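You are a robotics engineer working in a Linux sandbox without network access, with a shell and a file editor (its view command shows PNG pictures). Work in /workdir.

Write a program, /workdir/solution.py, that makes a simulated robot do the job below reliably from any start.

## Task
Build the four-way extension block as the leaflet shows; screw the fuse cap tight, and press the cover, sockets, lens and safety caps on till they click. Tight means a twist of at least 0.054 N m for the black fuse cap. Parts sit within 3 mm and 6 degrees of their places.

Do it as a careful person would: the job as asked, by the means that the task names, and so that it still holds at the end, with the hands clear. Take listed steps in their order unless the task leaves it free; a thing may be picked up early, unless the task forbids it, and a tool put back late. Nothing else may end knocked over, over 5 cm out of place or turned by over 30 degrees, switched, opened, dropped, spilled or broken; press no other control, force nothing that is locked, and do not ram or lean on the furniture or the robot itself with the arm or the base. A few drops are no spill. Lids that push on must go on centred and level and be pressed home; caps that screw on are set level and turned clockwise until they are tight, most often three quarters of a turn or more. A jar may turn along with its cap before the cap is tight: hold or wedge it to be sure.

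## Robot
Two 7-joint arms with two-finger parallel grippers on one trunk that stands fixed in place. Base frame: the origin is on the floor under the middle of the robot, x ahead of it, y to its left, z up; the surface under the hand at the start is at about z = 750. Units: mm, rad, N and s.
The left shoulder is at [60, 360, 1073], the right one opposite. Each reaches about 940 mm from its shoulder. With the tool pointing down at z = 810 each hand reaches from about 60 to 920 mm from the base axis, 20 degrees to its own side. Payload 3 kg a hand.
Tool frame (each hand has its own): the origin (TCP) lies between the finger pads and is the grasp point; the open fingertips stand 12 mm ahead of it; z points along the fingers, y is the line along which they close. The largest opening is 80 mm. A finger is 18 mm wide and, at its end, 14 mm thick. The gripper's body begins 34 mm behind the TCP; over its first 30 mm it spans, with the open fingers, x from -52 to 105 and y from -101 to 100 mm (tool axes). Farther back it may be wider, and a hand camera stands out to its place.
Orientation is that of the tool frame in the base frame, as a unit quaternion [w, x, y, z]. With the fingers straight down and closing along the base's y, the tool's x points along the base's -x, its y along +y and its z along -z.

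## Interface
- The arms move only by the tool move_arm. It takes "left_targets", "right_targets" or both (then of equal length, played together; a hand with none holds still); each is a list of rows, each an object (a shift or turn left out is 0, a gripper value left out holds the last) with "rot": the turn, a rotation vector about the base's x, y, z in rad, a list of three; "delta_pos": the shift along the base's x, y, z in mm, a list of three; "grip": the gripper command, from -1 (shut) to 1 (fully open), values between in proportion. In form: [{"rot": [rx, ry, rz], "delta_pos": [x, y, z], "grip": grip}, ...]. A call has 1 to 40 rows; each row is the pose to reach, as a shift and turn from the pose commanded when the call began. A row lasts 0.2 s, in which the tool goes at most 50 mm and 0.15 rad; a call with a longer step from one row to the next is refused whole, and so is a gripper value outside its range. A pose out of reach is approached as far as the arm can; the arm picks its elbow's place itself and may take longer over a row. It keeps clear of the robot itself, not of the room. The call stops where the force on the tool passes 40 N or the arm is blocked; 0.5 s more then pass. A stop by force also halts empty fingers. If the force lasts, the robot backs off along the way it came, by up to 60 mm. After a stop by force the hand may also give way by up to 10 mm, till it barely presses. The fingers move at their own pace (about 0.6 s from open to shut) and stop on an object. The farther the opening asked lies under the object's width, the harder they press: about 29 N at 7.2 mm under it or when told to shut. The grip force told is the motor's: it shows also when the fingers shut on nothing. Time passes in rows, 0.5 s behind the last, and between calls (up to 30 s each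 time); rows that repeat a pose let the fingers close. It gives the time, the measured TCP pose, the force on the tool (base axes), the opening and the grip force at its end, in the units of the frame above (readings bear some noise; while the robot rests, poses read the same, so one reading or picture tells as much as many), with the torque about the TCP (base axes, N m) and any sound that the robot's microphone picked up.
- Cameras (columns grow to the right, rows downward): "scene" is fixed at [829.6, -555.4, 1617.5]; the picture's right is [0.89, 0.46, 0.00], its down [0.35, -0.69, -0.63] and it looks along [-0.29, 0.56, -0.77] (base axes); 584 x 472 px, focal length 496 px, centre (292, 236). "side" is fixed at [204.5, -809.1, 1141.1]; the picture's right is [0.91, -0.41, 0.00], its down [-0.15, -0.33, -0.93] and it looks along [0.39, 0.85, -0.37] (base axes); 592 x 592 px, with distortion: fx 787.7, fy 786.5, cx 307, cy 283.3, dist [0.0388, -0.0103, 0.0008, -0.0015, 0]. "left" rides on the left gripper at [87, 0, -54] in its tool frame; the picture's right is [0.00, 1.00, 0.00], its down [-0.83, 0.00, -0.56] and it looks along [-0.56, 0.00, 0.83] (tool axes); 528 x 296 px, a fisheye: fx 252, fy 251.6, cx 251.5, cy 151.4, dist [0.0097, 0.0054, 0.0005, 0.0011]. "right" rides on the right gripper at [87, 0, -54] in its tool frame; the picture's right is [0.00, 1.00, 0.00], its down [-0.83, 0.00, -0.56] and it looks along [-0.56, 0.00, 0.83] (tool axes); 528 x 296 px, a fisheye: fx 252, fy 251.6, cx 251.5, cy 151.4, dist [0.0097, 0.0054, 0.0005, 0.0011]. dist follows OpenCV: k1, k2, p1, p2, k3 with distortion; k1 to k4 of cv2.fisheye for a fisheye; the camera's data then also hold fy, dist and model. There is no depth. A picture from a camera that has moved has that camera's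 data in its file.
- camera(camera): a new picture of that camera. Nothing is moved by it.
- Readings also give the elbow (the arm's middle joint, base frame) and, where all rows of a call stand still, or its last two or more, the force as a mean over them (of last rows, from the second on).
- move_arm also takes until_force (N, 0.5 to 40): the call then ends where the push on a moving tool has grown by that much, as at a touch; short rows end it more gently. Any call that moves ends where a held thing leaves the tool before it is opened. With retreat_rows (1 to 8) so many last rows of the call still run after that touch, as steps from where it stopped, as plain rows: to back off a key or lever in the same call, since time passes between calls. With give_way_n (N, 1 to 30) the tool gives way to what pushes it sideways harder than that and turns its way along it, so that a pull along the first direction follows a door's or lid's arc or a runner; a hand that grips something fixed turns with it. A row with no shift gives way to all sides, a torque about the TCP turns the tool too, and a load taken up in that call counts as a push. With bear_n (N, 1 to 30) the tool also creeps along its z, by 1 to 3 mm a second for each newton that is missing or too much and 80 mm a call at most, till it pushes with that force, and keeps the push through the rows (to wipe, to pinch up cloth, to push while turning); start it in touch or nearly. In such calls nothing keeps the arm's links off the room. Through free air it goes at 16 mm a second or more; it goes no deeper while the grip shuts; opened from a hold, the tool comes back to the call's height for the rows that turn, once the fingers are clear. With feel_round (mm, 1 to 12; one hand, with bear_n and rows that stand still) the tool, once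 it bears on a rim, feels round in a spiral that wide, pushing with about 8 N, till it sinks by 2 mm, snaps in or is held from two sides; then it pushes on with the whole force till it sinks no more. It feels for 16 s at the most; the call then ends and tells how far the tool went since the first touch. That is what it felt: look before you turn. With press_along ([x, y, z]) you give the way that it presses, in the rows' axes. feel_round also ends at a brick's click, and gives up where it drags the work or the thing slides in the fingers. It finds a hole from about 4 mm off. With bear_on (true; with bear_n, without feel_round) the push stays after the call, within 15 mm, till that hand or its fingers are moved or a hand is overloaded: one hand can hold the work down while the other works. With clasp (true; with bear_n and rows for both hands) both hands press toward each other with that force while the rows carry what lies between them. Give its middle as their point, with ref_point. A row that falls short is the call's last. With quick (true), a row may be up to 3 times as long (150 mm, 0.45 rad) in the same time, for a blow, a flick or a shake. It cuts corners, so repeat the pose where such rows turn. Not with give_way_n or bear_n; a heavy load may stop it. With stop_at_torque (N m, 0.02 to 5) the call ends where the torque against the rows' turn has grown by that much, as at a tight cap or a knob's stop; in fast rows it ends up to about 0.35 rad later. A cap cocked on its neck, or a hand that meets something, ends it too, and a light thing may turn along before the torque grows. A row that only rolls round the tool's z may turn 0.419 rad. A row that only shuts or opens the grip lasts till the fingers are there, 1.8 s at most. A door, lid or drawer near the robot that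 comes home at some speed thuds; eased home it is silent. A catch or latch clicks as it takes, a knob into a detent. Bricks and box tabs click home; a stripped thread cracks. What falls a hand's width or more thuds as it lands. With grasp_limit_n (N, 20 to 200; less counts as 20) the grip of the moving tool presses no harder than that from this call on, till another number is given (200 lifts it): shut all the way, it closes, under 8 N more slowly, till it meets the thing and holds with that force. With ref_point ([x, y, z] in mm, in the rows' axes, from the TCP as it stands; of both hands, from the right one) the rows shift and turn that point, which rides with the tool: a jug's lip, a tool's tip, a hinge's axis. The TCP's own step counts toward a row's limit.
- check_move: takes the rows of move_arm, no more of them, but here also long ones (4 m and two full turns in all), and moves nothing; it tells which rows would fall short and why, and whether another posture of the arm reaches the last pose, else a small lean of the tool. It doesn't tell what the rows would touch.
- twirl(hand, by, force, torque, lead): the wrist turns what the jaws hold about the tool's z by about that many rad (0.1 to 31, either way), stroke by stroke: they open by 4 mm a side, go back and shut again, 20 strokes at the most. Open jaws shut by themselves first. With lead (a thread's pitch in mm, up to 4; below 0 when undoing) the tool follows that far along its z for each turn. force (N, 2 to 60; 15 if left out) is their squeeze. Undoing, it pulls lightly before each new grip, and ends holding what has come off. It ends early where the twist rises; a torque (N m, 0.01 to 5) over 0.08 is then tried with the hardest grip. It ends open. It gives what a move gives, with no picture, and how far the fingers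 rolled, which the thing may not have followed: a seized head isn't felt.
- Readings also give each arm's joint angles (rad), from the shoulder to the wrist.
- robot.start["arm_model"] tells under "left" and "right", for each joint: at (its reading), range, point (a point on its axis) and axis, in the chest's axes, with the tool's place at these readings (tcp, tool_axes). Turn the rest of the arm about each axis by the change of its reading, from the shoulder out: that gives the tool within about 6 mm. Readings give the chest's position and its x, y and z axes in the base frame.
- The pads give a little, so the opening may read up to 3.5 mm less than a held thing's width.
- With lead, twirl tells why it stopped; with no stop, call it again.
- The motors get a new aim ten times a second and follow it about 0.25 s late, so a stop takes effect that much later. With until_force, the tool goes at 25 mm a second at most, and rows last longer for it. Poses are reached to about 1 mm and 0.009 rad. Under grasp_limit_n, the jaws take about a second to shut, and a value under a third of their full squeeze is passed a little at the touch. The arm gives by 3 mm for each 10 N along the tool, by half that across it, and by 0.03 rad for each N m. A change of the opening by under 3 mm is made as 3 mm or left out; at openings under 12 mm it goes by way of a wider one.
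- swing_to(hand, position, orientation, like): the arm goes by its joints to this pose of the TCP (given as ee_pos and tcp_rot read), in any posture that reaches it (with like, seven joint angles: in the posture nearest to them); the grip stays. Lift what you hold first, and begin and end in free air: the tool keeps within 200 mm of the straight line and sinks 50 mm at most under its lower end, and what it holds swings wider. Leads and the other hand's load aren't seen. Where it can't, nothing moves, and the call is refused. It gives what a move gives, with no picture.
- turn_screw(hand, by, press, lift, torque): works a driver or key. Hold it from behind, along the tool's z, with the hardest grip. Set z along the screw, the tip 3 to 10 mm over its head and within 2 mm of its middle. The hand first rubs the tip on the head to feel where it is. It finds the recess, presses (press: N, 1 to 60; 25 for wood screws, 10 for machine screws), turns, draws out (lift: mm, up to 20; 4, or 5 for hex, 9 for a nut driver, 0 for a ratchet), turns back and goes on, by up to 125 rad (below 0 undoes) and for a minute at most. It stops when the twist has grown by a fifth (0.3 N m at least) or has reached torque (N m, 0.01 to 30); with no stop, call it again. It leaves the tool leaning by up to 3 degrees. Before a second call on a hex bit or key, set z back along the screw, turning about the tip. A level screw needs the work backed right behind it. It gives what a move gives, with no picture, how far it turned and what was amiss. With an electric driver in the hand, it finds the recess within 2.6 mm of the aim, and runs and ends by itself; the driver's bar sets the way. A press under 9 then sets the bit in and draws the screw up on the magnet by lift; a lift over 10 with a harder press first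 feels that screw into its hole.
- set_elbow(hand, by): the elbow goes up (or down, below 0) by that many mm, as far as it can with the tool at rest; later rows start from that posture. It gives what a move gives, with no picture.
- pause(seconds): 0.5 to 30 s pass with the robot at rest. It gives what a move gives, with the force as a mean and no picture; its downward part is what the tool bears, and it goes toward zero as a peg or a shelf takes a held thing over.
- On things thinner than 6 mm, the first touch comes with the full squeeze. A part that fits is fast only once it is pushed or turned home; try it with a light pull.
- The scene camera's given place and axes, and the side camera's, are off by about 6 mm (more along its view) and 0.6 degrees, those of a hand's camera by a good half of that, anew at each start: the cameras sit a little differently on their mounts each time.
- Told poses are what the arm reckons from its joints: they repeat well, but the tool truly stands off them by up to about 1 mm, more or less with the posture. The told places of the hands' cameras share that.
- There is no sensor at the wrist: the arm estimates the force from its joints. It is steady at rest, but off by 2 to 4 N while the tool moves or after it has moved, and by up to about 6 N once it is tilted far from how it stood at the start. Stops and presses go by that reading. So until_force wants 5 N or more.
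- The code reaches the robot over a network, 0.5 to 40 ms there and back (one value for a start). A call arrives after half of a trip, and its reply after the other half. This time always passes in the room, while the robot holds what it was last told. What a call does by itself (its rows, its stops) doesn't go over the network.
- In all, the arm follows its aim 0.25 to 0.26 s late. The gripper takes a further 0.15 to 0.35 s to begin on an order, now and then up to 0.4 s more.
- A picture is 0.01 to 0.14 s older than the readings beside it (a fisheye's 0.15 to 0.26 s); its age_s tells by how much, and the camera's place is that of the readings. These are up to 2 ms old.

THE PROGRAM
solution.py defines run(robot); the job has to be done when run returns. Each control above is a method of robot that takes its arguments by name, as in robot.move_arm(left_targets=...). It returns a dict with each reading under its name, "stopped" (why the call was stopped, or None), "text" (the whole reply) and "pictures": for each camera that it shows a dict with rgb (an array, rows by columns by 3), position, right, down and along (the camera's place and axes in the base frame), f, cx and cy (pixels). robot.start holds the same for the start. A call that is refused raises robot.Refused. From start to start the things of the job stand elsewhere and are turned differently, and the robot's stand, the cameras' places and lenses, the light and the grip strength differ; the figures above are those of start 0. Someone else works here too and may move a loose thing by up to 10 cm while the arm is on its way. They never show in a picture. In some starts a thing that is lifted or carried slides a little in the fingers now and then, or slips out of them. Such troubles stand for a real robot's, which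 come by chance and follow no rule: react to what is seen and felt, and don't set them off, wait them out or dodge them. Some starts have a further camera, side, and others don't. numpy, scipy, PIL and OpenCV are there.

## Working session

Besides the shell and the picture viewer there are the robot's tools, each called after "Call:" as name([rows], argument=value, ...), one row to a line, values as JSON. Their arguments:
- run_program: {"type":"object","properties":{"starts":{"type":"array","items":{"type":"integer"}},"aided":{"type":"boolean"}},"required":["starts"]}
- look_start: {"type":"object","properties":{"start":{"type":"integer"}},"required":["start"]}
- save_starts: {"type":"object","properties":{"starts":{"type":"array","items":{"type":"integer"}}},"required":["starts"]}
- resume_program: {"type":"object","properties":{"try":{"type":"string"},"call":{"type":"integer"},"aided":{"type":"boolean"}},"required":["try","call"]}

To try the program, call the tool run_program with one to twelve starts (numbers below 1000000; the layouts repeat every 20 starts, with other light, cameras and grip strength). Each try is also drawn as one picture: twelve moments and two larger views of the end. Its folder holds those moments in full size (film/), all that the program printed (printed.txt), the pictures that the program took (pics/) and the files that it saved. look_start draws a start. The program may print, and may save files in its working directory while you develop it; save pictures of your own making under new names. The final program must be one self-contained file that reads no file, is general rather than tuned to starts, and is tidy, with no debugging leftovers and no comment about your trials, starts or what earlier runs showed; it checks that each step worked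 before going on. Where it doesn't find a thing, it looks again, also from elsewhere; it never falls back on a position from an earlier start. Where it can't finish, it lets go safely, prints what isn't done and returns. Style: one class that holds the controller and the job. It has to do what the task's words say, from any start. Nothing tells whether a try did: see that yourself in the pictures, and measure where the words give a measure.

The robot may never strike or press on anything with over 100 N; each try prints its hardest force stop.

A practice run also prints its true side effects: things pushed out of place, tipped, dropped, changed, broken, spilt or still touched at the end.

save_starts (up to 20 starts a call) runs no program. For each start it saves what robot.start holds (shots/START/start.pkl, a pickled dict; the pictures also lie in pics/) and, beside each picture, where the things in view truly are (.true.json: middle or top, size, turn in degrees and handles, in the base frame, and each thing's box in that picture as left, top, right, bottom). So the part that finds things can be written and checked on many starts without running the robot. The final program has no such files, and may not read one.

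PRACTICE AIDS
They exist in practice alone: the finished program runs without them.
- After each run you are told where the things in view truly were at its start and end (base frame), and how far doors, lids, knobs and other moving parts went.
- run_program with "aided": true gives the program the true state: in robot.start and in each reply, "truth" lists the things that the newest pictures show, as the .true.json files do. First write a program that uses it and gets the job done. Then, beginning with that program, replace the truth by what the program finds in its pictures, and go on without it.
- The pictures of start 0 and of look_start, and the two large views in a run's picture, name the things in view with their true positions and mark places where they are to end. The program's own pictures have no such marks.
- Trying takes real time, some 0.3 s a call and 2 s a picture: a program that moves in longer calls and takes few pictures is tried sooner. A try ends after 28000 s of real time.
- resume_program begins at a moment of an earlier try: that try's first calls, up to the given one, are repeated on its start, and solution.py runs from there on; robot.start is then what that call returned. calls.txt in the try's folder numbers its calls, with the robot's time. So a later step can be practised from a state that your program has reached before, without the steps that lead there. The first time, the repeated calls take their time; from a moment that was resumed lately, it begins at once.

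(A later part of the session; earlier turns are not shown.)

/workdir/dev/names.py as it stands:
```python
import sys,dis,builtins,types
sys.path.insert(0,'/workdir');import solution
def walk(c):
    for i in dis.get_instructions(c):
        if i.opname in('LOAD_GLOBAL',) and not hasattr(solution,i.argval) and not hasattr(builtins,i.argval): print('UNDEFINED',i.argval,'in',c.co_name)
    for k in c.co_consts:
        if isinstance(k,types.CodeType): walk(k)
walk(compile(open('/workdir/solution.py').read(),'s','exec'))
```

```bash
cd /workdir && sed -n 380,710p src/d_job.py
```

```text
            straight_on = grip.aside < 7 and (grip.frame[2, 2] < -0.999 or item.kind is not FUSE_CAP)
            if grip.cost >= best.cost or final and not straight_on:
                continue
            taking, source = approach(arm, item.kind, grip, start, [*also, *obstacles])
            if grip.cost + taking < best.cost:
                leaving, target = approach(arm, item.kind, grip, end, obstacles)
                if grip.cost + taking + leaving < best.cost:
                    best = Record(cost=grip.cost + taking + leaving, arm=arm, item=item, grip=grip, source=source,
                                  target=inverse(self.block) @ target, final=final, onward=None)
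        return best

    def rescue(self, arms, item, goal):
        """A way to pick up a fallen part and pass it to the other hand, which takes it the right way up."""
        kind, obstacles, options = item.kind, self.obstacles(item), []
        for hold, source, arm in itertools.product(kind.holds, like_poses(kind, item.pose), arms):
            tool = source @ hold.frame
            if tool[2, 2] < -0.68:
                cost = hold.cost + effort(arm, tool) + 6 * (1 + tool[2, 2]) + 4 * abs(tool[2, 1])
                options.append(Record(cost=20 + cost, arm=arm, item=item, grip=hold, source=source, final=False))
        places = list(itertools.islice(self.free_places(item), 0, 9, 3))
        for way in sorted(options, key=lambda way: way.cost):
            if way.cost == np.inf or not has_room(way.source @ way.grip.frame, way.grip.width, obstacles):
                continue
            offers = [shift(*MEETING) @ spin(x=way.arm.side * np.pi / 2) @ spin(z=n * np.pi / 4) @ way.grip.frame
                      for n in range(8)]
            way.offer = min(offers, key=lambda tool: effort(way.arm, tool) + tool[2, 2])
            for end in [goal] if kind.tippy else places:
                way.onward = self.transfer([self.other(way.arm)], item, way.offer @ inverse(way.grip.frame), end,
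                                           kind.tippy, hand_bodies(way.offer, way.grip.width))
                if way.onward.arm:
                    return way
        return Record(cost=np.inf, arm=None, item=item)

    def free_places(self, item):
        """Poses on bare mat where a part can be set down, the handiest for both arms first."""
        body, others = item.kind.body, self.things(without=item)
        places = [self.block @ shift(x, y) for x in (-76, 0, 76, 120, 180) for y in range(-400, 401, 40)]
        for pose in sorted(places, key=lambda pose: max(length(pose[:3, 3] - arm.shoulder) for arm in self.arms)):
            covered = carry(inverse(pose) @ self.block, self.covered)[:, :2]
            if not (np.abs(covered) < body.span[:2] / 2 + 14).all(1).any() and not any(
                    collide((body, pose), other) for other in others):
                yield pose

    def plan(self, arms, item, goal):
        """The next transfer for a part: to its goal, or to a place where it can be gripped anew."""
        goal = self.block @ goal
        best = self.transfer(arms, item, item.pose, goal, True)
        detour = 12 if item.kind.tippy else 2
        tries = 3 if best.cost > detour + 1 else 0
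        for place in self.free_places(item) if tries else ():
            first = self.transfer(arms, item, item.pose, place, False)
            if first.cost < np.inf:
                first.cost += detour + self.transfer(self.arms, item, place, goal, True).cost
            best = min(best, first, key=lambda way: way.cost)
            tries -= 1 if first.cost < np.inf else 0.2
            if tries <= 0:
                break
        return best if best.cost < np.inf else self.rescue(arms, item, goal)

    # ---- taking

    def settle(self, views, item):
        """A loose part's pose from two views: level on what bears it, unless it clearly leans."""
        others, centre = self.things(without=item), middle(item)
        ray = (centre - views[0].eye[:3, 3]) / (centre[2] - views[0].eye[2, 3])
        poses = [levelled(shift(*(z + way.rest[2, 3] - item.pose[2, 3]) * ray) @ item.pose @ inverse(way.rest), z)
                 @ spin(z=turn) @ way.rest
                 for way in stances_near(item) for z in levels_near(self.ground, centre) for turn in (0, np.pi)]
        flat = clearest(measure(views, item.body, pose, (3, 3, 0.15, 1e-4, 1e-4, 0.15), others, reaches=WIDE)
                        for pose in poses)
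        leaning = [measure(views, item.body, shift(*z * ray) @ item.pose, FREE, others, reaches=WIDE)
                   for z in (-6, 0, 6)]
        return unless_beaten(flat, leaning, 1.1 if item.body.span[:2].min() > BROAD else 1.4)

    def confirm(self, view, item):
        """Updates a loose part's pose from a close view, and tells whether it is still there."""
        others, radius = self.things(without=item), 20 + item.body.span.max() / 4
        seen = clearest([measure([view], item.body, shift(*slip) @ item.pose, FLAT, others) for slip in SLIPS]
                        + search(view, stances_near(item), self.ground, middle(item)[:2], radius, others))
        if seen.score > 0.8 * CLEAR:
            item.body, item.pose = seen.body, seen.pose
        return seen.score > 0.8 * CLEAR

    def look_for(self, arm, kind):
        """Looks round under a hand for a part that is not where it was thought to be."""
        view = self.look_from(arm, shift(*arm.pose[:2, 3] - (30, 0), self.block[2, 3] + 150) @ DOWN)
        self.spot(kind, [view], fallen=True)

    def take(self, way, goal):
        """Looks closely at a part and picks it up; gives the transfer begun, or None."""
        arm, item = way.arm, way.item
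        above = raised(way.source @ way.grip.frame, 55)
        asides = sorted((above @ spin(z=turn) for turn in (-0.8, 0.8)),
                        key=lambda tool: abs(wrist_of(arm, tool)[1] - ROLL_MIDDLE))
        first = self.look_from(arm, asides[self.doubts(item) % 2])
        if not self.confirm(first, item):
            self.decoys.append(middle(item))
            self.forget(item)
            return None
        limit, way = way.cost + 2, self.plan([arm], item, goal)
        if way.cost > limit:
            return None
        second = self.look_from(arm, raised(way.source @ way.grip.frame, 25), way.grip.width + 14)
        item.pose = self.settle([first, second], item).pose
        seen = measure([second], item.body, item.pose, (1, 1, 0.01, 1e-4, 1e-4, 0.03), self.things(without=item))
        if seen.score < FAINT:
            return None
        item.pose = seen.pose
        way = self.plan([arm], item, goal)
        return way if way.cost < limit + 2 and self.pinch(way) else None

    def pinch(self, way):
        """Lowers the fingers round a measured part and lifts it; tells whether they got it."""
        arm, tool = way.arm, way.source @ way.grip.frame
        if not self.travel(arm, raised(tool, 22), way.grip.width + 9) or self.lower(arm, tool, TOUCH_N, 4) > 2.5:
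            self.rise(arm, 30)
            self.take_stock(way.item.kind)
            return False
        self.grasp(way, tool)
        self.forget(way.item)
        self.rise(arm, 25)
        return arm.held is not None

    def grasp(self, way, tool):
        """Closes the fingers near a tool pose; they stay shut only where they meet the part's width."""
        arm, grip = way.arm, way.grip
        self.set_opening(arm, 0)
        if abs(arm.opening - grip.width + 0.7) > min(2.5, grip.width / 2):
            self.set_opening(arm, max(arm.opening, grip.width) + 8)
            return
        offset = step_between(np.eye(4), inverse(arm.pose) @ tool) * (1, 0, 1, 0, 1, 0)
        pose = nudge(np.eye(4), offset) @ inverse(grip.frame)
        arm.held = Record(body=way.item.kind.body, pose=pose, gripped=pose, way=way, opening=arm.opening)

    def hand_over(self, way):
        """Passes a part from the hand that picked it up to the other one; gives the onward transfer, or None."""
        giver, onward, taker = way.arm, way.onward, way.onward.arm
        self.bring(giver, way.offer)
        if not giver.held:
            return None
        frame = way.grip.frame @ inverse(way.offer) @ onward.source @ onward.grip.frame
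        pose = giver.pose @ giver.held.pose
        if self.travel(taker, pose @ frame @ shift(z=-90), onward.grip.width + 14):
            self.move(taker, straight(taker.aim, pose @ frame @ shift(z=-28), 20))
            view = self.look(taker)
            seen = measure([view], way.item.kind.body, pose, (1, 1, 1, 0.02, 0.02, 0.02), fingers_of(giver, giver.pose))
            tool = (seen.pose if seen.score > CLEAR else pose) @ frame
            self.lower(taker, tool, TOUCH_N, 4)
            self.grasp(onward, tool)
        leaver = giver if taker.held else taker
        leaver.held = None
        self.set_opening(leaver, max(leaver.opening + 8, 13))
        self.move(leaver, straight(leaver.aim, leaver.aim @ shift(z=-80), 20))
        self.park(leaver)
        if taker.held:
            onward.source = next(self.free_places(way.item), way.source)
            return onward
        self.set_down(giver, way.source)
        return None

    # ---- fitting

    def bring(self, arm, tool):
        """Carries the held part to a tool pose; an arm that is hindered starts afresh from its rest."""
        for _ in range(2):
            if self.travel(arm, tool) or not arm.held:
                return
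            self.park(arm)
        raise RuntimeError(f"the {arm.name} arm is blocked")

    def line_up(self, arm, target, heights):
        """Brings the held part over a pose on the block; gives the tool pose that seats it, or None."""
        for height in heights:
            if arm.held:
                self.bring(arm, raised(arm.block @ target @ inverse(arm.held.pose), height))
            view = self.look(arm)
            if not arm.held:
                return None
            self.track_held(arm, view)
            self.track_block(arm, view)
        return arm.block @ target @ inverse(arm.held.pose)

    def rub(self, arm, seat, offsets):
        """Slides the held part through offsets from its seat under a light push; tells whether it sank."""
        height = arm.pose[2, 3]
        self.move(arm, [shift(x, y, height - seat[2, 3] - 1.8) @ seat for x, y in offsets], touching=True)
        return arm.pose[2, 3] < height - 0.6

    def insert(self, arm, kind, seat):
        """Lowers the held part into its place, feeling round where it catches; tells whether it is in."""
        clicks, pressed = self.clicks, 0
        self.move(arm, straight(arm.aim, raised(seat, kind.travel + 3)))
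        for arc in [None, *SPIRAL]:
            if not arm.held:
                return False
            if arc is not None and not self.rub(arm, seat, arc):
                continue
            left = self.lower(arm, shift(z=seat[2, 3] - arm.aim[2, 3] - 4) @ arm.aim, TOUCH_N) - 4
            if kind.clicks and left < kind.slack and self.clicks == clicks:
                self.press(arm)
                pressed += 1
            if self.clicks > clicks or pressed > 1 or left < kind.slack and not kind.clicks:
                return True
        return pressed > 0

    def press(self, arm, force=PRESS_N):
        self.lower(arm, raised(arm.aim, -20), force, 1.0)

    def release(self, arm):
        """Takes the load off the fingers, opens them and rises."""
        arm.held = None
        self.move(arm, [shift(*arm.pose[:3, 3] - arm.aim[:3, 3]) @ arm.aim], touching=True)
        self.set_opening(arm, max(arm.opening + 8, 13))
        self.rise(arm, 35)

    def set_down(self, arm, pose):
        """Leaves the held part at a pose on the table."""
        seat = self.line_up(arm, inverse(arm.block) @ pose, [22])
        if seat is not None:
            self.lower(arm, raised(seat, -5), TOUCH_N)
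        if arm.held:
            kind = arm.held.way.item.kind
            self.loose += [] if kind.tippy else [Record(kind=kind, body=kind.body, pose=pose)]
            self.release(arm)

    def twirl(self, arm, by):
        """Turns the fuse cap; gives how far the fingers rolled and whether the twist stopped them."""
        reply = self.robot.twirl(hand=arm.name, by=by, torque=CAP_TORQUE, lead=float(np.sign(by)) * CAP_PITCH)
        self.note(reply)
        arm.aim = arm.pose
        return reply["fingers rolled"], "torque" in (reply["stopped"] or "")

    def screw_tight(self, arm):
        """Runs the cap down its whole thread and gives it a last twist; tells whether it is tight."""
        rolled = 0
        for _ in range(8):
            turn, stopped = self.twirl(arm, 24)
            rolled += turn
            if arm.opening < 5:
                return False
            if stopped and turn < 0.5 and rolled > (CAP_TURNS - 0.7) * 2 * np.pi:
                self.set_opening(arm, 0)
                self.move(arm, [arm.aim @ spin(z=0.03 * n) for n in range(1, 6)], touching=True)
                return True
            if stopped and turn < 0.5:
                self.twirl(arm, -rolled - 0.5)
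                rolled = 0
        return False

    def prod(self, arm, point):
        """Presses on a point of the block with the shut fingers."""
        ways = [shift(*carry(arm.block, point)) @ spin(z=yaw) @ grip.frame
                for grip in PRODS for yaw in np.arange(4) * np.pi / 4]
        tool = min(ways, key=lambda tool: effort(arm, tool) + 30 * (1 + tool[2, 2]))
        self.travel(arm, raised(tool, 12), 0)
        self.lower(arm, raised(tool, -4), TOUCH_N)
        self.press(arm, PRESS_N + 5)
        self.rise(arm, 35)

    def inspect(self, arm, kind, goal):
        """Where a part that was let go at its goal has come to lie, or None if it is not there."""
        view = self.look(arm)
        self.fitted.append((kind, goal))
        self.track_block(arm, view)
        self.fitted.pop()
        home, others, tip = arm.block @ goal, self.things(arm.block), min(kind.travel / kind.body.span[1], 0.2)
        seen = measure([view], kind.body, home, (1.5, 1.5, 0.3, 1e-3, 1e-3, 0.04), others)
        rivals = [measure([view], kind.body, home @ shift(z=share * kind.travel) @ spin(x=turn), FREE, others)
                  for share, turn in ((0, 0), (1, 0), (0.5, tip), (0.5, -tip))]
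        seen = unless_beaten(seen, [rival for rival in rivals if rival.pose[2, 3] > home[2, 3] - 2], 1.5)
        return seen if seen.score > FAINT else None

    def mount(self, way):
        """Brings the held part home; tells whether it sits there as it should."""
        arm, kind, clicks = way.arm, way.item.kind, self.clicks
        for heights in ((30, 6), (6,), (6,)):
            seat = self.line_up(arm, way.target, np.add(heights, kind.travel))
            if seat is None:
                return False
            if self.insert(arm, kind, seat):
                break
        else:
            if arm.held:
                self.set_down(arm, way.source)
            return False
        fast = self.screw_tight(arm) if kind is FUSE_CAP else False
        self.release(arm)
        seen = self.inspect(arm, kind, way.target)
        sits = seen is not None and misfit(kind.body, seen.pose, arm.block @ way.target) < 3.5
        for y in (-53, 78, -153) if kind is COVER else (0,):
            if sits and kind.clicks and self.clicks == clicks:
                self.prod(arm, carry(way.target, (0, y, kind.body.high[2])))
        if self.clicks > clicks if kind.clicks else fast if kind is FUSE_CAP else sits:
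            return True
        if seen is not None:
            self.loose.append(Record(kind=kind, body=kind.body, pose=seen.pose))
        return False

    def fit(self, kind, goal):
        """Does one step of the leaflet.  Of like parts the lowest goes first, while there is most room."""
        for _ in range(12):
            ways = [self.plan(self.arms, item, goal) for item in self.stock(kind)]
            first = min(ways, key=lambda way: way.cost + way.item.pose[2, 3] / 10, default=None)
            if first is None or first.arm is None:
                self.take_stock(kind)
                continue
            way = self.take(first, goal)
            if way and way.onward:
                way = self.hand_over(way)
            if way and not way.final:
                self.set_down(way.arm, self.block @ way.target)
            elif way and self.mount(way):
                self.fitted.append((kind, goal))
                return
            if self.missing(kind):
                self.look_for((way or first).arm, kind)
        raise RuntimeError(f"the {kind.name} could not be fitted")


PRODS = grips("y", 0, 0)


def run(robot):
    Job(robot).run()
```

```bash
cd /workdir && cat dev/tail.py dev/build.sh dev/fp.py dev/ev.py dev/f.sh dev/ed.py dev/lib3.py dev/bench.py dev/tplan.py dev/fx.py dev/sh.py
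```

```text
# ======== dev only
import pickle,time,traceback,os,sys
np.set_printoptions(precision=1,suppress=True,linewidth=220)
LOG=None;VIEWS=[];CALLS=[0];TRUTH={};JOB=[None]
KEYS={'inlet':'inlet','switch':'switch','brown rail':'brown','green rail':'green c','blue rail':'blue c','cover':'block cover','fuse':'cartridge','fuse cap':'fuse cap','lens':'lens','socket':'socket','safety cap':'safety','base':'block base'}
ALLK=[BASE,INLET,SWITCH,BROWN,GREEN,BLUE,COVER,FUSE,FUSE_CAP,LENS,SOCKET,SAFETY_CAP]
def log(*a):
    if LOG: print(f'[{CALLS[0]}]',*a,file=LOG,flush=True)
def fs(s): return '('+' '.join(f'{v:.1f}' for v in s[:3])+'|'+' '.join(f'{v/DEG:.1f}' for v in s[3:])+')'
def fp(p): return fs(step_between(np.eye(4),p))
def fv(v): return '('+' '.join(f'{x:.1f}' for x in v)+')'
def kind_by_body(b): return [k for k in ALLK if k.body is b or any(w.body is b for w in k.stances)][0]
def tr(body,pose):
    k=kind_by_body(body);m=carry(pose,(k.body.low+k.body.high)/2)
    L=[t for t in TRUTH.get('now',[]) if KEYS[k.name] in t['name'] and 'centre' in t]
    if not L: return ''
    t=min(L,key=lambda t:length(m-t['centre']));p=360/k.turns
    return f"T-err{fv(m-t['centre'])} yaw {(np.arctan2(pose[1,0],pose[0,0])/DEG-t['yaw']-90+p/2)%p-p/2:.0f} Ttilt {t['tilt']}"
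def truths(v,k): return [t for t in (v.truth or []) if KEYS[k.name] in t['name'] and 'yaw' in t]
SLIPAT=[None];RNG=[None]
def slip(f,kw):
    h='left' if 'left_targets' in kw else 'right';arm=JOB[0].arms[h=='right'];key=h+'_targets'
    who=[x.name for x in traceback.extract_stack()]
    if not arm.held or not('bring' in who or 'pinch' in who): return f(**kw)
    name=arm.held.way.item.kind.name
    if 'pinch' in who:
        SLIPAT[0]=None
        if SLIP.get(name,0)>0 and not arm.held.way.onward: SLIP[name]-=1;SLIPAT[0]=RNG[0].uniform(*SLIPD)
    if SLIPAT[0] is None: return f(**kw)
    rows=kw[key];P=np.array([[0,0,0]]+[r['delta_pos'] for r in rows]);d=np.cumsum(length(np.diff(P,axis=0)))
    if d[-1]<SLIPAT[0]: SLIPAT[0]-=d[-1];return f(**kw)
    k=int(np.searchsorted(d,SLIPAT[0]));SLIPAT[0]=None
    rows=[dict(r) for r in rows[:k+2]]
    for r in rows[max(k-1,0):]: r['grip']=max(arm.opening+7,13)/40-1
    f(**{key:rows});o=f(**{key:[{'grip':-1}]});o['stopped']='EMULATED: the held thing left the tool';return o
class Spy:
    def __init__(s,r): s.r=r;s.start=r.start;s.Refused=r.Refused
    def __getattr__(s,n):
        f=getattr(s.r,n)
        def g(**kw):
            try: o=slip(f,kw) if n=='move_arm' and SLIP else f(**kw)
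            except s.Refused as e: log('REFUSED',n,str(e)[:200]);raise
            CALLS[0]+=1
            who=[x.name for x in traceback.extract_stack()[:-1] if hasattr(Job,x.name) and x.name not in('move','run','fit')]
            if n=='camera':
                if o.get('truth'): TRUTH['now']=o['truth']
                return o
            if n=='pause' and 'heard' not in o['text']: return o
            h=kw.get('hand') or ('left' if 'left_targets' in kw else 'right')
            extra=[t[:110] for t in o['text'].split('\n') if not t.startswith(('left_','right_','chest','time_s','left joints','right joints','stopped','stops so far'))]
            st=o['stopped'] and ('touch' if 'as much as was asked' in o['stopped'] else o['stopped'][:150])
            log('  ' if who[-1:] not in(['travel'],['rise'],['swing']) or st or extra else '    ~','/'.join(who[-2:]),h[0],f"t{o['time_s']:.0f}",fv(o[h+'_ee_pos']),'F',fv(o[h+'_force']),'op',o[h+'_opening'],*(['E',fv(o[h+'_elbow']),np.round(o[h+'_joint angles'],2).tolist()] if ELBOW else [f"E{o[h+'_elbow'][1]:.0f}"]),st or '',extra or '')
            return o
        return g
def wrap(name,before=None,after=None):
    if not hasattr(Job,name): return
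    f=getattr(Job,name)
    def g(self,*a,**k):
        c=before(self,*a,**k) if before else None
        r=f(self,*a,**k)
        if after: after(self,r,c,*a,**k)
        return r
    setattr(Job,name,g)
SHARED=[x for k in ALLK for x in [k,k.body]+[w.body for w in k.stances]+list(k.stances)]+[FINGER]
class Pk(pickle.Pickler):
    def persistent_id(s,o):
        if isinstance(o,Record):
            for k in ALLK:
                if o is k: return ('k',k.name)
                if o is k.body: return ('b',k.name)
                for i,w in enumerate(k.stances):
                    if o is w.body: return ('sb',k.name,i)
                    if o is w: return ('s',k.name,i)
            if o is FINGER: return ('f',)
            if hasattr(o,'lens'): return ('v',{k:v for k,v in vars(o).items() if k not in('image','valid')})
class Up(pickle.Unpickler):
    def persistent_load(s,p):
        if p[0]=='f': return FINGER
        if p[0]=='v':
            v=view_of(p[1]['lens']);vars(v).update(p[1]);return v
        k=[k for k in ALLK if k.name==p[1]][0]
        return k if p[0]=='k' else k.body if p[0]=='b' else k.stances[p[2]] if p[0]=='s' else k.stances[p[2]].body
def dump(o,f):
    with open(f,'wb') as h: Pk(h).dump(o)
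def undump(f): return Up(open(f,'rb')).load()
import io
def blob(o):
    b=io.BytesIO();Pk(b).dump(o);return b.getvalue()
def unblob(b): return Up(io.BytesIO(b)).load()
REC={'views':{},'states':{}}
def state(j,views=True): return {k:v for k,v in vars(j).items() if k!='robot' and (views or k!='survey_views')}
def a_look(j,v,c,arm):
    v.n=CALLS[0];v.hand=arm.name;v.truth=TRUTH.get('now');v.who='/'.join(x.name for x in traceback.extract_stack() if hasattr(Job,x.name) and x.name not in('run','look','look_from'))
    REC['views'][v.n]=blob((v,state(j,False)))
LAST=[]
_measure=measure
def measure(*a,**k):
    r=_measure(*a,**k);LAST.append(r);del LAST[300:-60];return r
_fit=fit_edges;LF=[None]
def fit_edges(*a,**k):
    LF[0]=_fit(*a,**k);return LF[0]
def b_fit(j,kind,goal,*a):
    log('=====',kind.name,len(j.fitted),f'cpu {time.process_time():.0f}');REC['states'][CALLS[0]]=blob(state(j,False))
def install():
    wrap('look',None,a_look)
    wrap('fit',b_fit)
    wrap('calibrate',None,lambda j,r,c,arm,b:log('calib',arm.name,r,f'q{LF[0].quality:.2f}',fs(step_between(MOUNT,arm.mount)),fp(arm.block),tr(BASE.body,arm.block)))
    wrap('spot',lambda j,*a,**k:len(j.loose),lambda j,r,c,kind,*a,**k:[log('spot',kind.name,f'{i.score:.2f}',fp(i.pose)) for i in j.loose[c:]] or log('spot',kind.name,'NONE'))
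    wrap('track_block',lambda *a:UB.clear(),lambda j,r,c,arm,*a:log(' block',*UB,fp(arm.block),tr(BASE.body,arm.block)))
    wrap('track_held',lambda j,arm,*a:(UB.clear(),arm.held.gripped)[1],lambda j,r,c,arm,v,*a:log(' held',*UB,fp(arm.held.pose@inverse(c)),tr(arm.held.body,v.tool@arm.held.pose)))
    wrap('settle',lambda *a:UB.clear(),lambda j,r,c,*a:log(' settle',*UB,fp(r.pose)))
    wrap('confirm',lambda *a:LAST.clear(),lambda j,r,c,v,it:log(' confirm',r,f'{max(i.score for i in LAST[:5]):.2f} {max(i.score for i in LAST):.2f}',fp(it.pose)))
    wrap('pinch',lambda j,w:log(' pinch',w.arm.name,'final' if w.final else 'RESCUE' if w.onward else 'RELAY',f'cost {w.cost:.1f} w{w.grip.width} s{LAST[-1].score:.2f}',fs(posture_of(w.arm,w.source@w.grip.frame)),'->',fs(posture_of(w.arm,w.offer if w.onward else j.block@w.target@w.grip.frame)),tr(w.item.body,w.source)),lambda j,r,c,w:r or log(' PINCH FAILED'))
    wrap('examine',None,lambda j,r,c,it:log(' EXAMINE',r,it.kind.name,f'tilt {np.arccos(np.clip(it.pose[2,2],-1,1))/DEG:.0f}',fv(middle(it)),tr(it.body,it.pose)))
    wrap('hand_over',lambda j,w:log(' handover',f'w{w.onward.grip.width} cost {w.onward.cost:.1f}',fs(posture_of(w.onward.arm,w.onward.source@w.onward.grip.frame))),lambda j,r,c,w:r or log(' HANDOVER FAILED'))
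    wrap('take',None,lambda j,r,c,*a:r or log(' TAKE FAILED',f'{LAST[-1].score:.2f}' if LAST else ''))
    wrap('insert',lambda j,arm,k,seat,*a:log(' seat',fv(seat[:3,3])),lambda j,r,c,*a:r or log(' INSERT FAILED'))
    wrap('inspect',None,lambda j,r,c,arm,k,g,*a:log(' inspect',UB[-1],*(['NONE'] if r is None else [fs(step_between(arm.block@g,r.pose)),f'misfit {misfit(k.body,r.pose,arm.block@g):.1f}']),tr(k.body,j.block@g)))
    wrap('screw_tight',lambda *a:log(' capyaw',[t['yaw'] for t in TRUTH.get('now',[]) if 'fuse cap' in t['name']]))
    wrap('mount',None,lambda j,r,c,*a:r or log(' MOUNT FAILED'))
UB=[]
_ub=unless_beaten
def unless_beaten(e,rv,*a):
    r=_ub(e,rv,*a);UB.append(f"{e.score:.2f}{'>' if r is e else '<<'}{clearest(rv).score if rv else 0:.2f}");return r
def run(robot):
    global LOG
    LOG=open('log.txt','w');install();j=JOB[0]=Job(Spy(robot));RNG[0]=np.random.default_rng(int(robot.start['left_ee_pos'][0]*10)+SEED)
    try:
        if RESUME:
            R=pickle.load(open(RESUME[0],'rb'));vars(j).update(unblob(R['states'][RESUME[1]]));[vars(a).setdefault('home',a.block) for a in j.arms];j.note(robot.start);CALLS[0]=RESUME[1]
            j.find_block=lambda:None;ts=j.take_stock
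            def once(*a): del j.take_stock,j.find_block
            j.take_stock=once
        if STOP: del LEAFLET[STOP:]
        if EXPERIMENT: EXPERIMENT(j)
        else: j.run()
    except Exception: log(traceback.format_exc());print(traceback.format_exc()[-600:])
    log('END',f'cpu {time.process_time():.0f}');pickle.dump(REC,open('rec.pkl','wb'))
RESUME=None;STOP=None;EXPERIMENT=None;ELBOW=False;SLIP={};SLIPD=(15,160);SEED=0
#!/bin/bash
# usage: build.sh [extra python lines]
cd /workdir; cat src/[a-d]_*.py dev/tail.py > solution.py; for l in "$@"; do echo "$l" >> solution.py; done; python3 dev/names.py
from lib3 import *
from tplan import layout
import lib3
rng=np.random.default_rng(int(sys.argv[1]))
for n,(kind,goal) in enumerate(LEAFLET):
    if n in(4,10,11,12,14) or sys.argv[2:] and kind.name.replace(' ','_') not in sys.argv[2:]: continue
    o=[]
    for way in kind.falls:
        j=layout(int(rng.integers(20)))
        for k,g in LEAFLET[:n+1]: j.forget(j.stock(k)[0])
        j.fitted=LEAFLET[:n]
        while True:
            pose=j.block@shift(rng.uniform(-90,130),rng.uniform(200,380)*(1 if n<7 else -1))@spin(z=rng.uniform(0,6.3))@way.rest
            if not any(collide((kind.body,raised(pose,.1)),t) for t in j.things()): break
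        it=Record(kind=kind,body=kind.body,pose=pose);j.loose.append(it);t0=time.process_time()
        w=j.plan(j.arms,it,goal);tl=lambda p:round(np.arccos(np.clip(-p[2,2],-1,1))/DEG)
        o.append(f"{180-tl(way.rest)}:"+('NONE' if not w.arm else f"{w.arm.name[0]} w{w.grip.width} c{w.cost:.1f} t{tl(w.source@w.grip.frame)}"+(f" > w{w.onward.grip.width} c{w.onward.cost:.1f}" if w.onward else ' direct' if w.final else ' relay'))+f' {time.process_time()-t0:.0f}s')
    print(kind.name,' | '.join(o),flush=True)
import sys,glob,re
for d in sorted(glob.glob(f'/workdir/runs/{sys.argv[1]}*/log.txt')):
    L=open(d).read().split('\n');o=[];step='';cnt={};emax=0
    def flush():
        if cnt: o.append(step+':'+','.join(f'{k}{"x"+str(len(v)) if len(v)>1 else ""}@{v[0]}' for k,v in cnt.items()))
    for l in L:
        m=re.match(r'\[(\d+)\]',l)
        if not m: continue
        if '=====' in l: flush();cnt={};step=l.split('===== ')[1].split(' cpu')[0].replace(' ','');continue
        e=re.search(r' l t\d+ .* E(-?\d+)',l)
        if e: emax=max(emax,int(e.group(1)))
        for k,p in (('TAKE','TAKE FAILED'),('PINCH','PINCH FAILED'),('INS','INSERT FAILED'),('MOUNT','MOUNT FAILED'),('relay','RELAY'),('rescue','RESCUE'),('HAND','HANDOVER FAILED'),('exam','EXAMINE True'),('EXAM','EXAMINE False'),('rub','insert/rub'),('prod','prod/lower'),('LOST','left the'),('LOST2','slipped'),('thud','thud'),('LEANT','leant'),('BLOCKED','blocked'),('REACH','out of reach'),('REF','REFUSED'),('TB','Traceback'),('stock','spot cover'),('FORCE','40 N')):
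            if p in l and not (k=='stock' and not step): cnt.setdefault(k,[]).append(m.group(1))
        if ' held ' in l and '<<' in l: cnt.setdefault('slid',[]).append(m.group(1)+re.search(r'\([^)]*\)',l).group(0))
        if ' settle ' in l and '<<' in l: cnt.setdefault('lean',[]).append(m.group(1))
        if ' inspect ' in l and '<<' in l: cnt.setdefault('insp',[]).append(m.group(1))
        t=re.search(r'T-err\(([^)]*)\)',l)
        if t and (' pinch ' in l or ' held ' in l or ' block ' in l) and max(abs(float(x)) for x in t.group(1).split())>2.2: cnt.setdefault('ERR'+l.split()[1],[]).append(m.group(1)+'('+t.group(1)+')')
        if 'capyaw' in l: cnt['yaw']=[l.split('capyaw ')[1]]
    flush();print(d.split('/')[-2][9:],f'E{emax}',' | '.join(o))
f () 
{ 
    awk -F'[][]' -v a=$2 -v b=$3 '$2>=a&&$2<=b' runs/$1/log.txt | grep -v -E "$4" | sed -E 's/-0\.0/0/g; s/ 0\.0/ 0/g' | cut -c1-190;
    echo
}
class F:
    def __init__(s,p): s.p=p if p.startswith('/') else '/workdir/'+p;s.s=open(s.p).read()
    def rep(s,a,b,n=1):
        assert s.s.count(a)==n,(s.s.count(a),a)
        s.s=s.s.replace(a,b);open(s.p,'w').write(s.s);return s
    def between(s,a,b,new):
        i=s.s.index(a);j=s.s.index(b,i);s.s=s.s[:i]+new+s.s[j:];open(s.p,'w').write(s.s);return s
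G,K,V,J,T=F('src/a_geom.py'),F('src/b_kit.py'),F('src/c_vision.py'),F('src/d_job.py'),F('dev/tail.py')
import sys,pickle,glob,time,re,json
exec(''.join(open(f).read() for f in sorted(glob.glob('/workdir/src/[a-d]_*.py'))+['/workdir/dev/tail.py']))
from mont import mont
exec('def draw'+open('/workdir/dev/lib2.py').read().split('def draw')[1])
_R={}
def rec(run):
    if run not in _R: _R[run]=pickle.load(open(sorted(glob.glob(f'/workdir/runs/*{run}/rec.pkl'))[-1],'rb'))
    return _R[run]
def get(run,n):
    v,s=unblob(rec(run)['views'][n]);j=Job.__new__(Job);vars(j).update(s);[vars(a).setdefault("home",a.block) for a in j.arms];[a.held and vars(a.held).setdefault("gripped",a.held.pose) for a in j.arms];TRUTH['now']=v.truth or [];CALLS[0]=n
    return v,j,j.arms[v.hand=='right']
LOG=sys.stdout
def label(im,t): cv2.putText(im,str(t),(3,14),0,.5,(0,255,255));return im
def crop_at(v,im,point,scale,size):
    c=project(v.lens,carry(inverse(v.eye),point));h,w=v.valid.shape
    return cv2.getRectSubPix(im,(int(size[0]*scale),int(size[1]*scale)),(float(round((w-1-c[0])*scale)),float(round((h-1-c[1])*scale))))
def show(run,n,scale=2.5,size=(208,150),over=True):
    v,j,arm=get(run,n);it=j.things(arm.block);c=carry(v.tool,(0,0,45))
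    if arm.held:
        j.track_held(arm,v)
    if arm.held: it=[(arm.held.body,v.tool@arm.held.pose)]+it;c=carry(v.tool,(0,0,22))
    im=draw(v,it if over else [],scale,gain=float(v.gain[1])*1.2)
    return label(crop_at(v,im,c,scale,size) if size else im,f'{n} {v.who[-25:]}')
def truths(v,k): return [t for t in (v.truth or []) if KEYS[k.name] in t['name'] and 'yaw' in t]
def tpose(t): return shift(*t['centre'][:2],t['foot_top_z'][0]+.3)@spin(z=(t['yaw']+90)*DEG)
def tile(v,body,pose,over=True,px=260,mm=60,g=1.8,txt=''):
    c=carry(pose,(body.low+body.high)/2);sz=mm*252/length(c-v.eye[:3,3]);sc=min(px/sz,6)
    im=crop_at(v,draw(v,[(body,pose)] if over else [],sc,gain=float(v.gain[1])*g),c,sc,(sz,sz))
    return label(cv2.resize(im,(px,px)),txt or v.n)
from samp import *
from lib3 import _R
def cache():
    D={}
    for r in RUNS:
        R=rec(r);sv=[];fs_=[]
        for n in sorted(R['views']):
            v,j,arm=get(r,n)
            if 'survey' in v.who and len(sv)<8: sv.append(R['views'][n])
            elif v.who.endswith('take') and arm.opening>75: fs_.append(R['views'][n])
        D[r]=(sv,fs_);_R.clear()
    pickle.dump(D,open('/workdir/tmp/bench.pkl','wb'))
def un(b):
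    v,s=unblob(b);j=Job.__new__(Job);vars(j).update(s);return v,j
def err(it,k,T):
    m=carry(it.pose,(k.body.low+k.body.high)/2)
    if not T: return 999,0
    t=min(T,key=lambda t:length(m-t['centre']));p=360/k.turns
    return length(m-t['centre']),(0 if k.turns>4 else abs((np.arctan2(it.pose[1,0],it.pose[0,0])/DEG-t['yaw']-90+p/2)%p-p/2))
if __name__=='__main__':
    if sys.argv[1]=='cache': cache();sys.exit()
    D=pickle.load(open('/workdir/tmp/bench.pkl','rb'))
    kinds=[k for k in ALLK[1:] if k.name.replace(' ','_') in sys.argv[2:] or len(sys.argv)==2]
    if sys.argv[1]=='survey':
        for r,(sv,_) in D.items():
            vs=[un(b)[0] for b in sv];j=un(sv[-1])[1];j.survey=lambda:vs;t0=time.process_time()
            if len(kinds)>8: j.take_stock()
            else:
                j.loose=[]
                for k in kinds: j.spot(k,vs)
            o=[]
            for it in j.loose:
                e,y=err(it,it.kind,sum((truths(v,it.kind) for v in vs),[]))
                o.append(f"{it.kind.name[:2]}{it.score*100:.0f}"+(f"!({e:.0f},{y:.0f})" if e>4 or y>8 else ''))
            print(r[-2:],' '.join(o),[k.name for k in kinds if j.missing(k)] or '',f'{time.process_time()-t0:.0f}s',flush=True)
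    if sys.argv[1]=='first':
        for k in kinds:
            o=[];t0=time.process_time()
            for r,(_,fs_) in D.items():
                for b in fs_:
                    v,j=un(b)
                    if LEAFLET[len(j.fitted)][0] is not k: continue
                    T=[t for t in truths(v,k) if length(np.array(t['centre'])[:2]-v.tool[:2,3])<60]
                    if not T: continue
                    t=min(T,key=lambda t:length(np.array(t['centre'])-v.tool[:3,3]));c=np.array(t['centre'])
                    if abs(c[0]-j.block[0,3])<30 and abs(c[1]-j.block[1,3])<170: continue
                    oth=[x for x in j.things() if length(x[1][:2,3]-c[:2])>20]
                    f=search(v,k.stances,j.ground,c[:2]+3,20+k.body.span.max()/4,oth)
                    if not f: o.append(f'{r[-2:]}:{v.n}NONE');continue
                    e,y=err(f[0],k,[t]);o.append(f"{f[0].score*100:.0f}"+(f"!({r[-2:]}:{v.n} {e:.0f},{y:.0f},t{t['tilt']})" if e>3 or y>6 else ''))
            print(k.name,' '.join(o),f'{time.process_time()-t0:.0f}s',flush=True)
from lib3 import *
HOME={FUSE_CAP.name:[(120,-220,0)],INLET.name:[(115,340,0)],BLUE.name:[(45,305,6)],BROWN.name:[(-55,305,6)],GREEN.name:[(-5,305,6)],FUSE.name:[(115,220,0)],SOCKET.name:[(-45,-230,0),(-45,-305,0),(37,-230,0),(37,-305,0)],LENS.name:[(120,-275,6)],SWITCH.name:[(115,275,0)],COVER.name:[(110,0,0)],SAFETY_CAP.name:[(-45,-380,3),(37,-380,3)]}
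def layout(s):
    th={}
    for f in glob.glob(f'../shots/{s}/pics/*.true.json'):
        for t in json.load(open(f))['things']: th[(t['name'],tuple(t.get('centre',[0])))]=t
    j=Job(Record(start=pickle.load(open(f'../shots/{s}/start.pkl','rb'))))
    c=[t for t in th.values() if 'block cover' in t['name']][0]['centre'];j.block=shift(c[0]-110,c[1],762)
    for k in ALLK[1:]:
        L=[t for t in th.values() if KEYS[k.name] in t['name'] and 'yaw' in t]
        P=[shift(*t['centre'][:2],t['foot_top_z'][0]+t['tilt']*.5)@spin(y=-t['tilt']*DEG)@spin(z=(t['yaw']+90)*DEG) for t in L]
        for h in HOME[k.name]:
            if len(P)<len(HOME[k.name]) and all(length(p[:2,3]-carry(j.block,h)[:2])>9 for p in P): P.append(j.block@shift(*h))
        j.loose+=[Record(kind=k,body=k.body,pose=p) for p in P]
    cv=j.covered;hold=[(115,220),(120,-275),(-45,-380),(37,-380)]+[(x,y) for x in (45,-5,-55) for y in (220,390)]
    j.covered=cv[(np.abs(cv[:,:2])<(42,178)).all(1)|np.any([length(cv[:,:2]-h)<15 for h in hold],0)]
    return j
if __name__=='__main__':
  for s in map(int,sys.argv[1:]) if sys.argv[1:] else range(20):
    j=layout(s);out=[];t0=time.time()
    for kind,goal in LEAFLET:
        for _ in range(3):
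            w=min([j.plan(j.arms,i,goal) for i in j.stock(kind)],key=lambda w:w.cost+w.item.pose[2,3]/10)
            if w.arm is None: out.append(kind.name+' NOPLAN');break
            tl=np.arccos(-w.grip.frame[2,2])/DEG
            if w.cost>1.25: out.append(f"{kind.name} {w.arm.name[0]} c{w.cost:.1f} w{w.grip.width} t{tl:.0f}"+('' if w.final else ' RELAY'+fv(w.target[:2,3])))
            if w.final: break
            w.item.pose=j.block@w.target
        j.forget(w.item);j.fitted.append((kind,goal))
    print(s,fv(j.block[:2,3]),f'{time.time()-t0:.0f}s','; '.join(out),flush=True)
from lib3 import *
D=undump('/workdir/tmp/drops.pkl');ims=[]
def tilt(p): return np.arccos(np.clip(p[2,2],-1,1))/DEG
for i,(r,k,vs,s,t) in enumerate(D):
    if sys.argv[2:] and str(i) not in sys.argv[2:] or i%2!=int(sys.argv[1]) and int(sys.argv[1])<2: continue
    j=Job.__new__(Job);vars(j).update(s);c=np.array(t['centre']);t0=time.process_time()
    if r in('41','46','49','52'): j.fitted=[]
    oth=[x for x in j.things() if not(x[0] is k.body and length(x[1][:2,3]-c[:2])<20)]
    f=search(vs[0],k.stances+k.falls,j.ground,carry(vs[0].tool,(-35,0,0))[:2],210,oth,tries=2)
    o=f"{i} {k.name} T{t['tilt']} top:"+(f"{f[0].score:.2f} e{length(middle(f[0])-c):.0f}" if f else 'NONE')+f' {time.process_time()-t0:.0f}s |'
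    R=[]
    for way in k.stances+k.falls:
        G=[g for v in vs for g in search(v,[way],j.ground,c[:2]+3,20+k.body.span.max()/4,oth,tries=2)]
        F=[measure(vs,way.body,g.pose,(5,5,5,.3,.3,.3),oth,reaches=WIDE) for g in G]
        if F: R.append((tilt(way.rest),clearest(F)))
    R.sort(key=lambda x:-x[1].score*x[1].support**.5)
    print(o,' '.join(f"{a:.0f}>{tilt(b.pose):.0f}:{b.score:.2f}/{b.score*b.support**.5:.1f},e{length(middle(b)-c):.0f}" for a,b in R[:4]),f'{time.process_time()-t0:.0f}s',flush=True)
from lib3 import *
a=sys.argv[1:];o={}
if a[0]=='-n': o['over']=False;a=a[1:]
if a[0]=='-f': o.update(scale=1,size=None);a=a[1:]
ims=[]
for x in a:
    if not x.isdigit(): run=x
    else: ims.append(show(run,int(x),**o))
mont(ims,'/workdir/tmp/m.png',min(3,len(ims)))
```

```bash
cd /workdir/dev && export OMP_NUM_THREADS=1 && (timeout 550 python3 bench.py survey > ../tmp/b1.txt 2>&1 &) ; timeout 550 python3 tplan.py > ../tmp/b2.txt 2>&1; cat ../tmp/b2.txt | cut -c1-260; cat ../tmp/b1.txt
```

```text
0 (580.0 50.0) 3s 
1 (630.0 100.0) 4s 
2 (580.0 0.0) 3s 
3 (730.0 0.0) 4s blue rail l c2.1 w16 t14; cover r c4.5 w13 t28; fuse cap r c3.8 w21 t7 RELAY(-76.0 0.0); lens r c1.3 w13 t7
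4 (580.0 50.0) 3s 
5 (580.0 0.0) 20s socket r c4.3 w42 t14 RELAY(-76.0 -240.0)
6 (630.0 0.0) 3s 
7 (680.0 -50.0) 3s blue rail l c1.9 w16 t14; cover r c1.3 w58 t7
8 (730.0 150.0) 8s inlet l c1.4 w28 t7; cover l c2.3 w13 t7; fuse cap r c5.0 w21 t21 RELAY(-76.0 -160.0); lens r c14.4 w13 t14 RELAY(-76.0 -160.0); socket l c1.4 w42 t7; socket r c1.3 w48 t7; socket r c3.4 w42 t0 RELAY(-76.0 -240.0)
9 (580.0 100.0) 4s 
10 (580.0 -50.0) 3s 
11 (580.0 100.0) 4s 
12 (580.0 0.0) 3s 
13 (680.0 50.0) 3s cover l c1.3 w58 t7
14 (680.0 150.0) 4s fuse cap r c3.5 w21 t7 RELAY(-76.0 -160.0); lens r c3.9 w13 t28
15 (630.0 -50.0) 2s 
16 (630.0 150.0) 4s fuse cap r c3.1 w21 t0 RELAY(-76.0 -160.0); lens r c1.9 w13 t14
17 (580.0 0.0) 2s 
18 (580.0 100.0) 3s 
19 (580.0 100.0) 3s 
40 co77 sw72 gr66!(7,0) bl66 br51 sa66 sa58 so85 so66 so56 so55!(7,4) le68!(8,0) in48 fu66 fu52  41s
```

```bash
cd /workdir && sleep 420; cat tmp/b1.txt; dev/build.sh
```

```text
40 co77 sw72 gr66!(7,0) bl66 br51 sa66 sa58 so85 so66 so56 so55!(7,4) le68!(8,0) in48 fu66 fu52  41s
41 co81 sw58 gr69 bl68 br47!(9,1) sa67 sa66 so65 so65 so57 so56 le33 in65 fu65 fu57  45s
43 co81 sw61 gr68 bl64 br64!(6,0) sa71 sa59!(1,14) so61 so59 so53 so47 le60!(7,0) in48 fu64 fu53  53s
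44 co76 sw62 gr69!(6,0) bl66 br45!(9,1) sa68 sa67 so61 so54 so51 so46!(6,8) le57!(7,0) in64 fu67 fu51  50s
45 co82 sw58 gr56 bl70 br49!(8,0) sa68 sa66 so81 so66 so64 so63 le71!(8,0) in67 fu69 fu52  42s
47 co74 sw69 gr67!(7,0) bl63 br53 sa65 sa57!(3,8) so73 so63 so59 so56 le54!(7,0) in63 fu66 fu56  43s
48 co62 sw57 gr67!(6,0) bl65 br43!(8,0) sa70 sa50 so60 so57 so51 so49 le35!(5,0) in60 fu51 fu47  37s
49 co86 sw65 gr69!(6,0) bl68 br54 sa69 sa52 so70 so67 so60 so56 le65!(8,0) in52 fu70 fu54  38s
50 co78 sw71 gr68!(7,0) bl68 br57 sa65!(5,3) sa53 so78 so68 so55 so52!(7,4) le47!(8,0) in48!(1,179) fu69 fu59  41s
51 co81 sw61 gr68 bl66 br44 sa67 sa60 so64 so63 so59 so57 le49!(8,0) in65 fu70 fu52  52s
54 co83 sw61 gr68 bl67!(7,0) br42!(7,0) sa69 sa65 so68 so63 so58 so50 le58!(8,0) in73 fu64 fu51  43s
```

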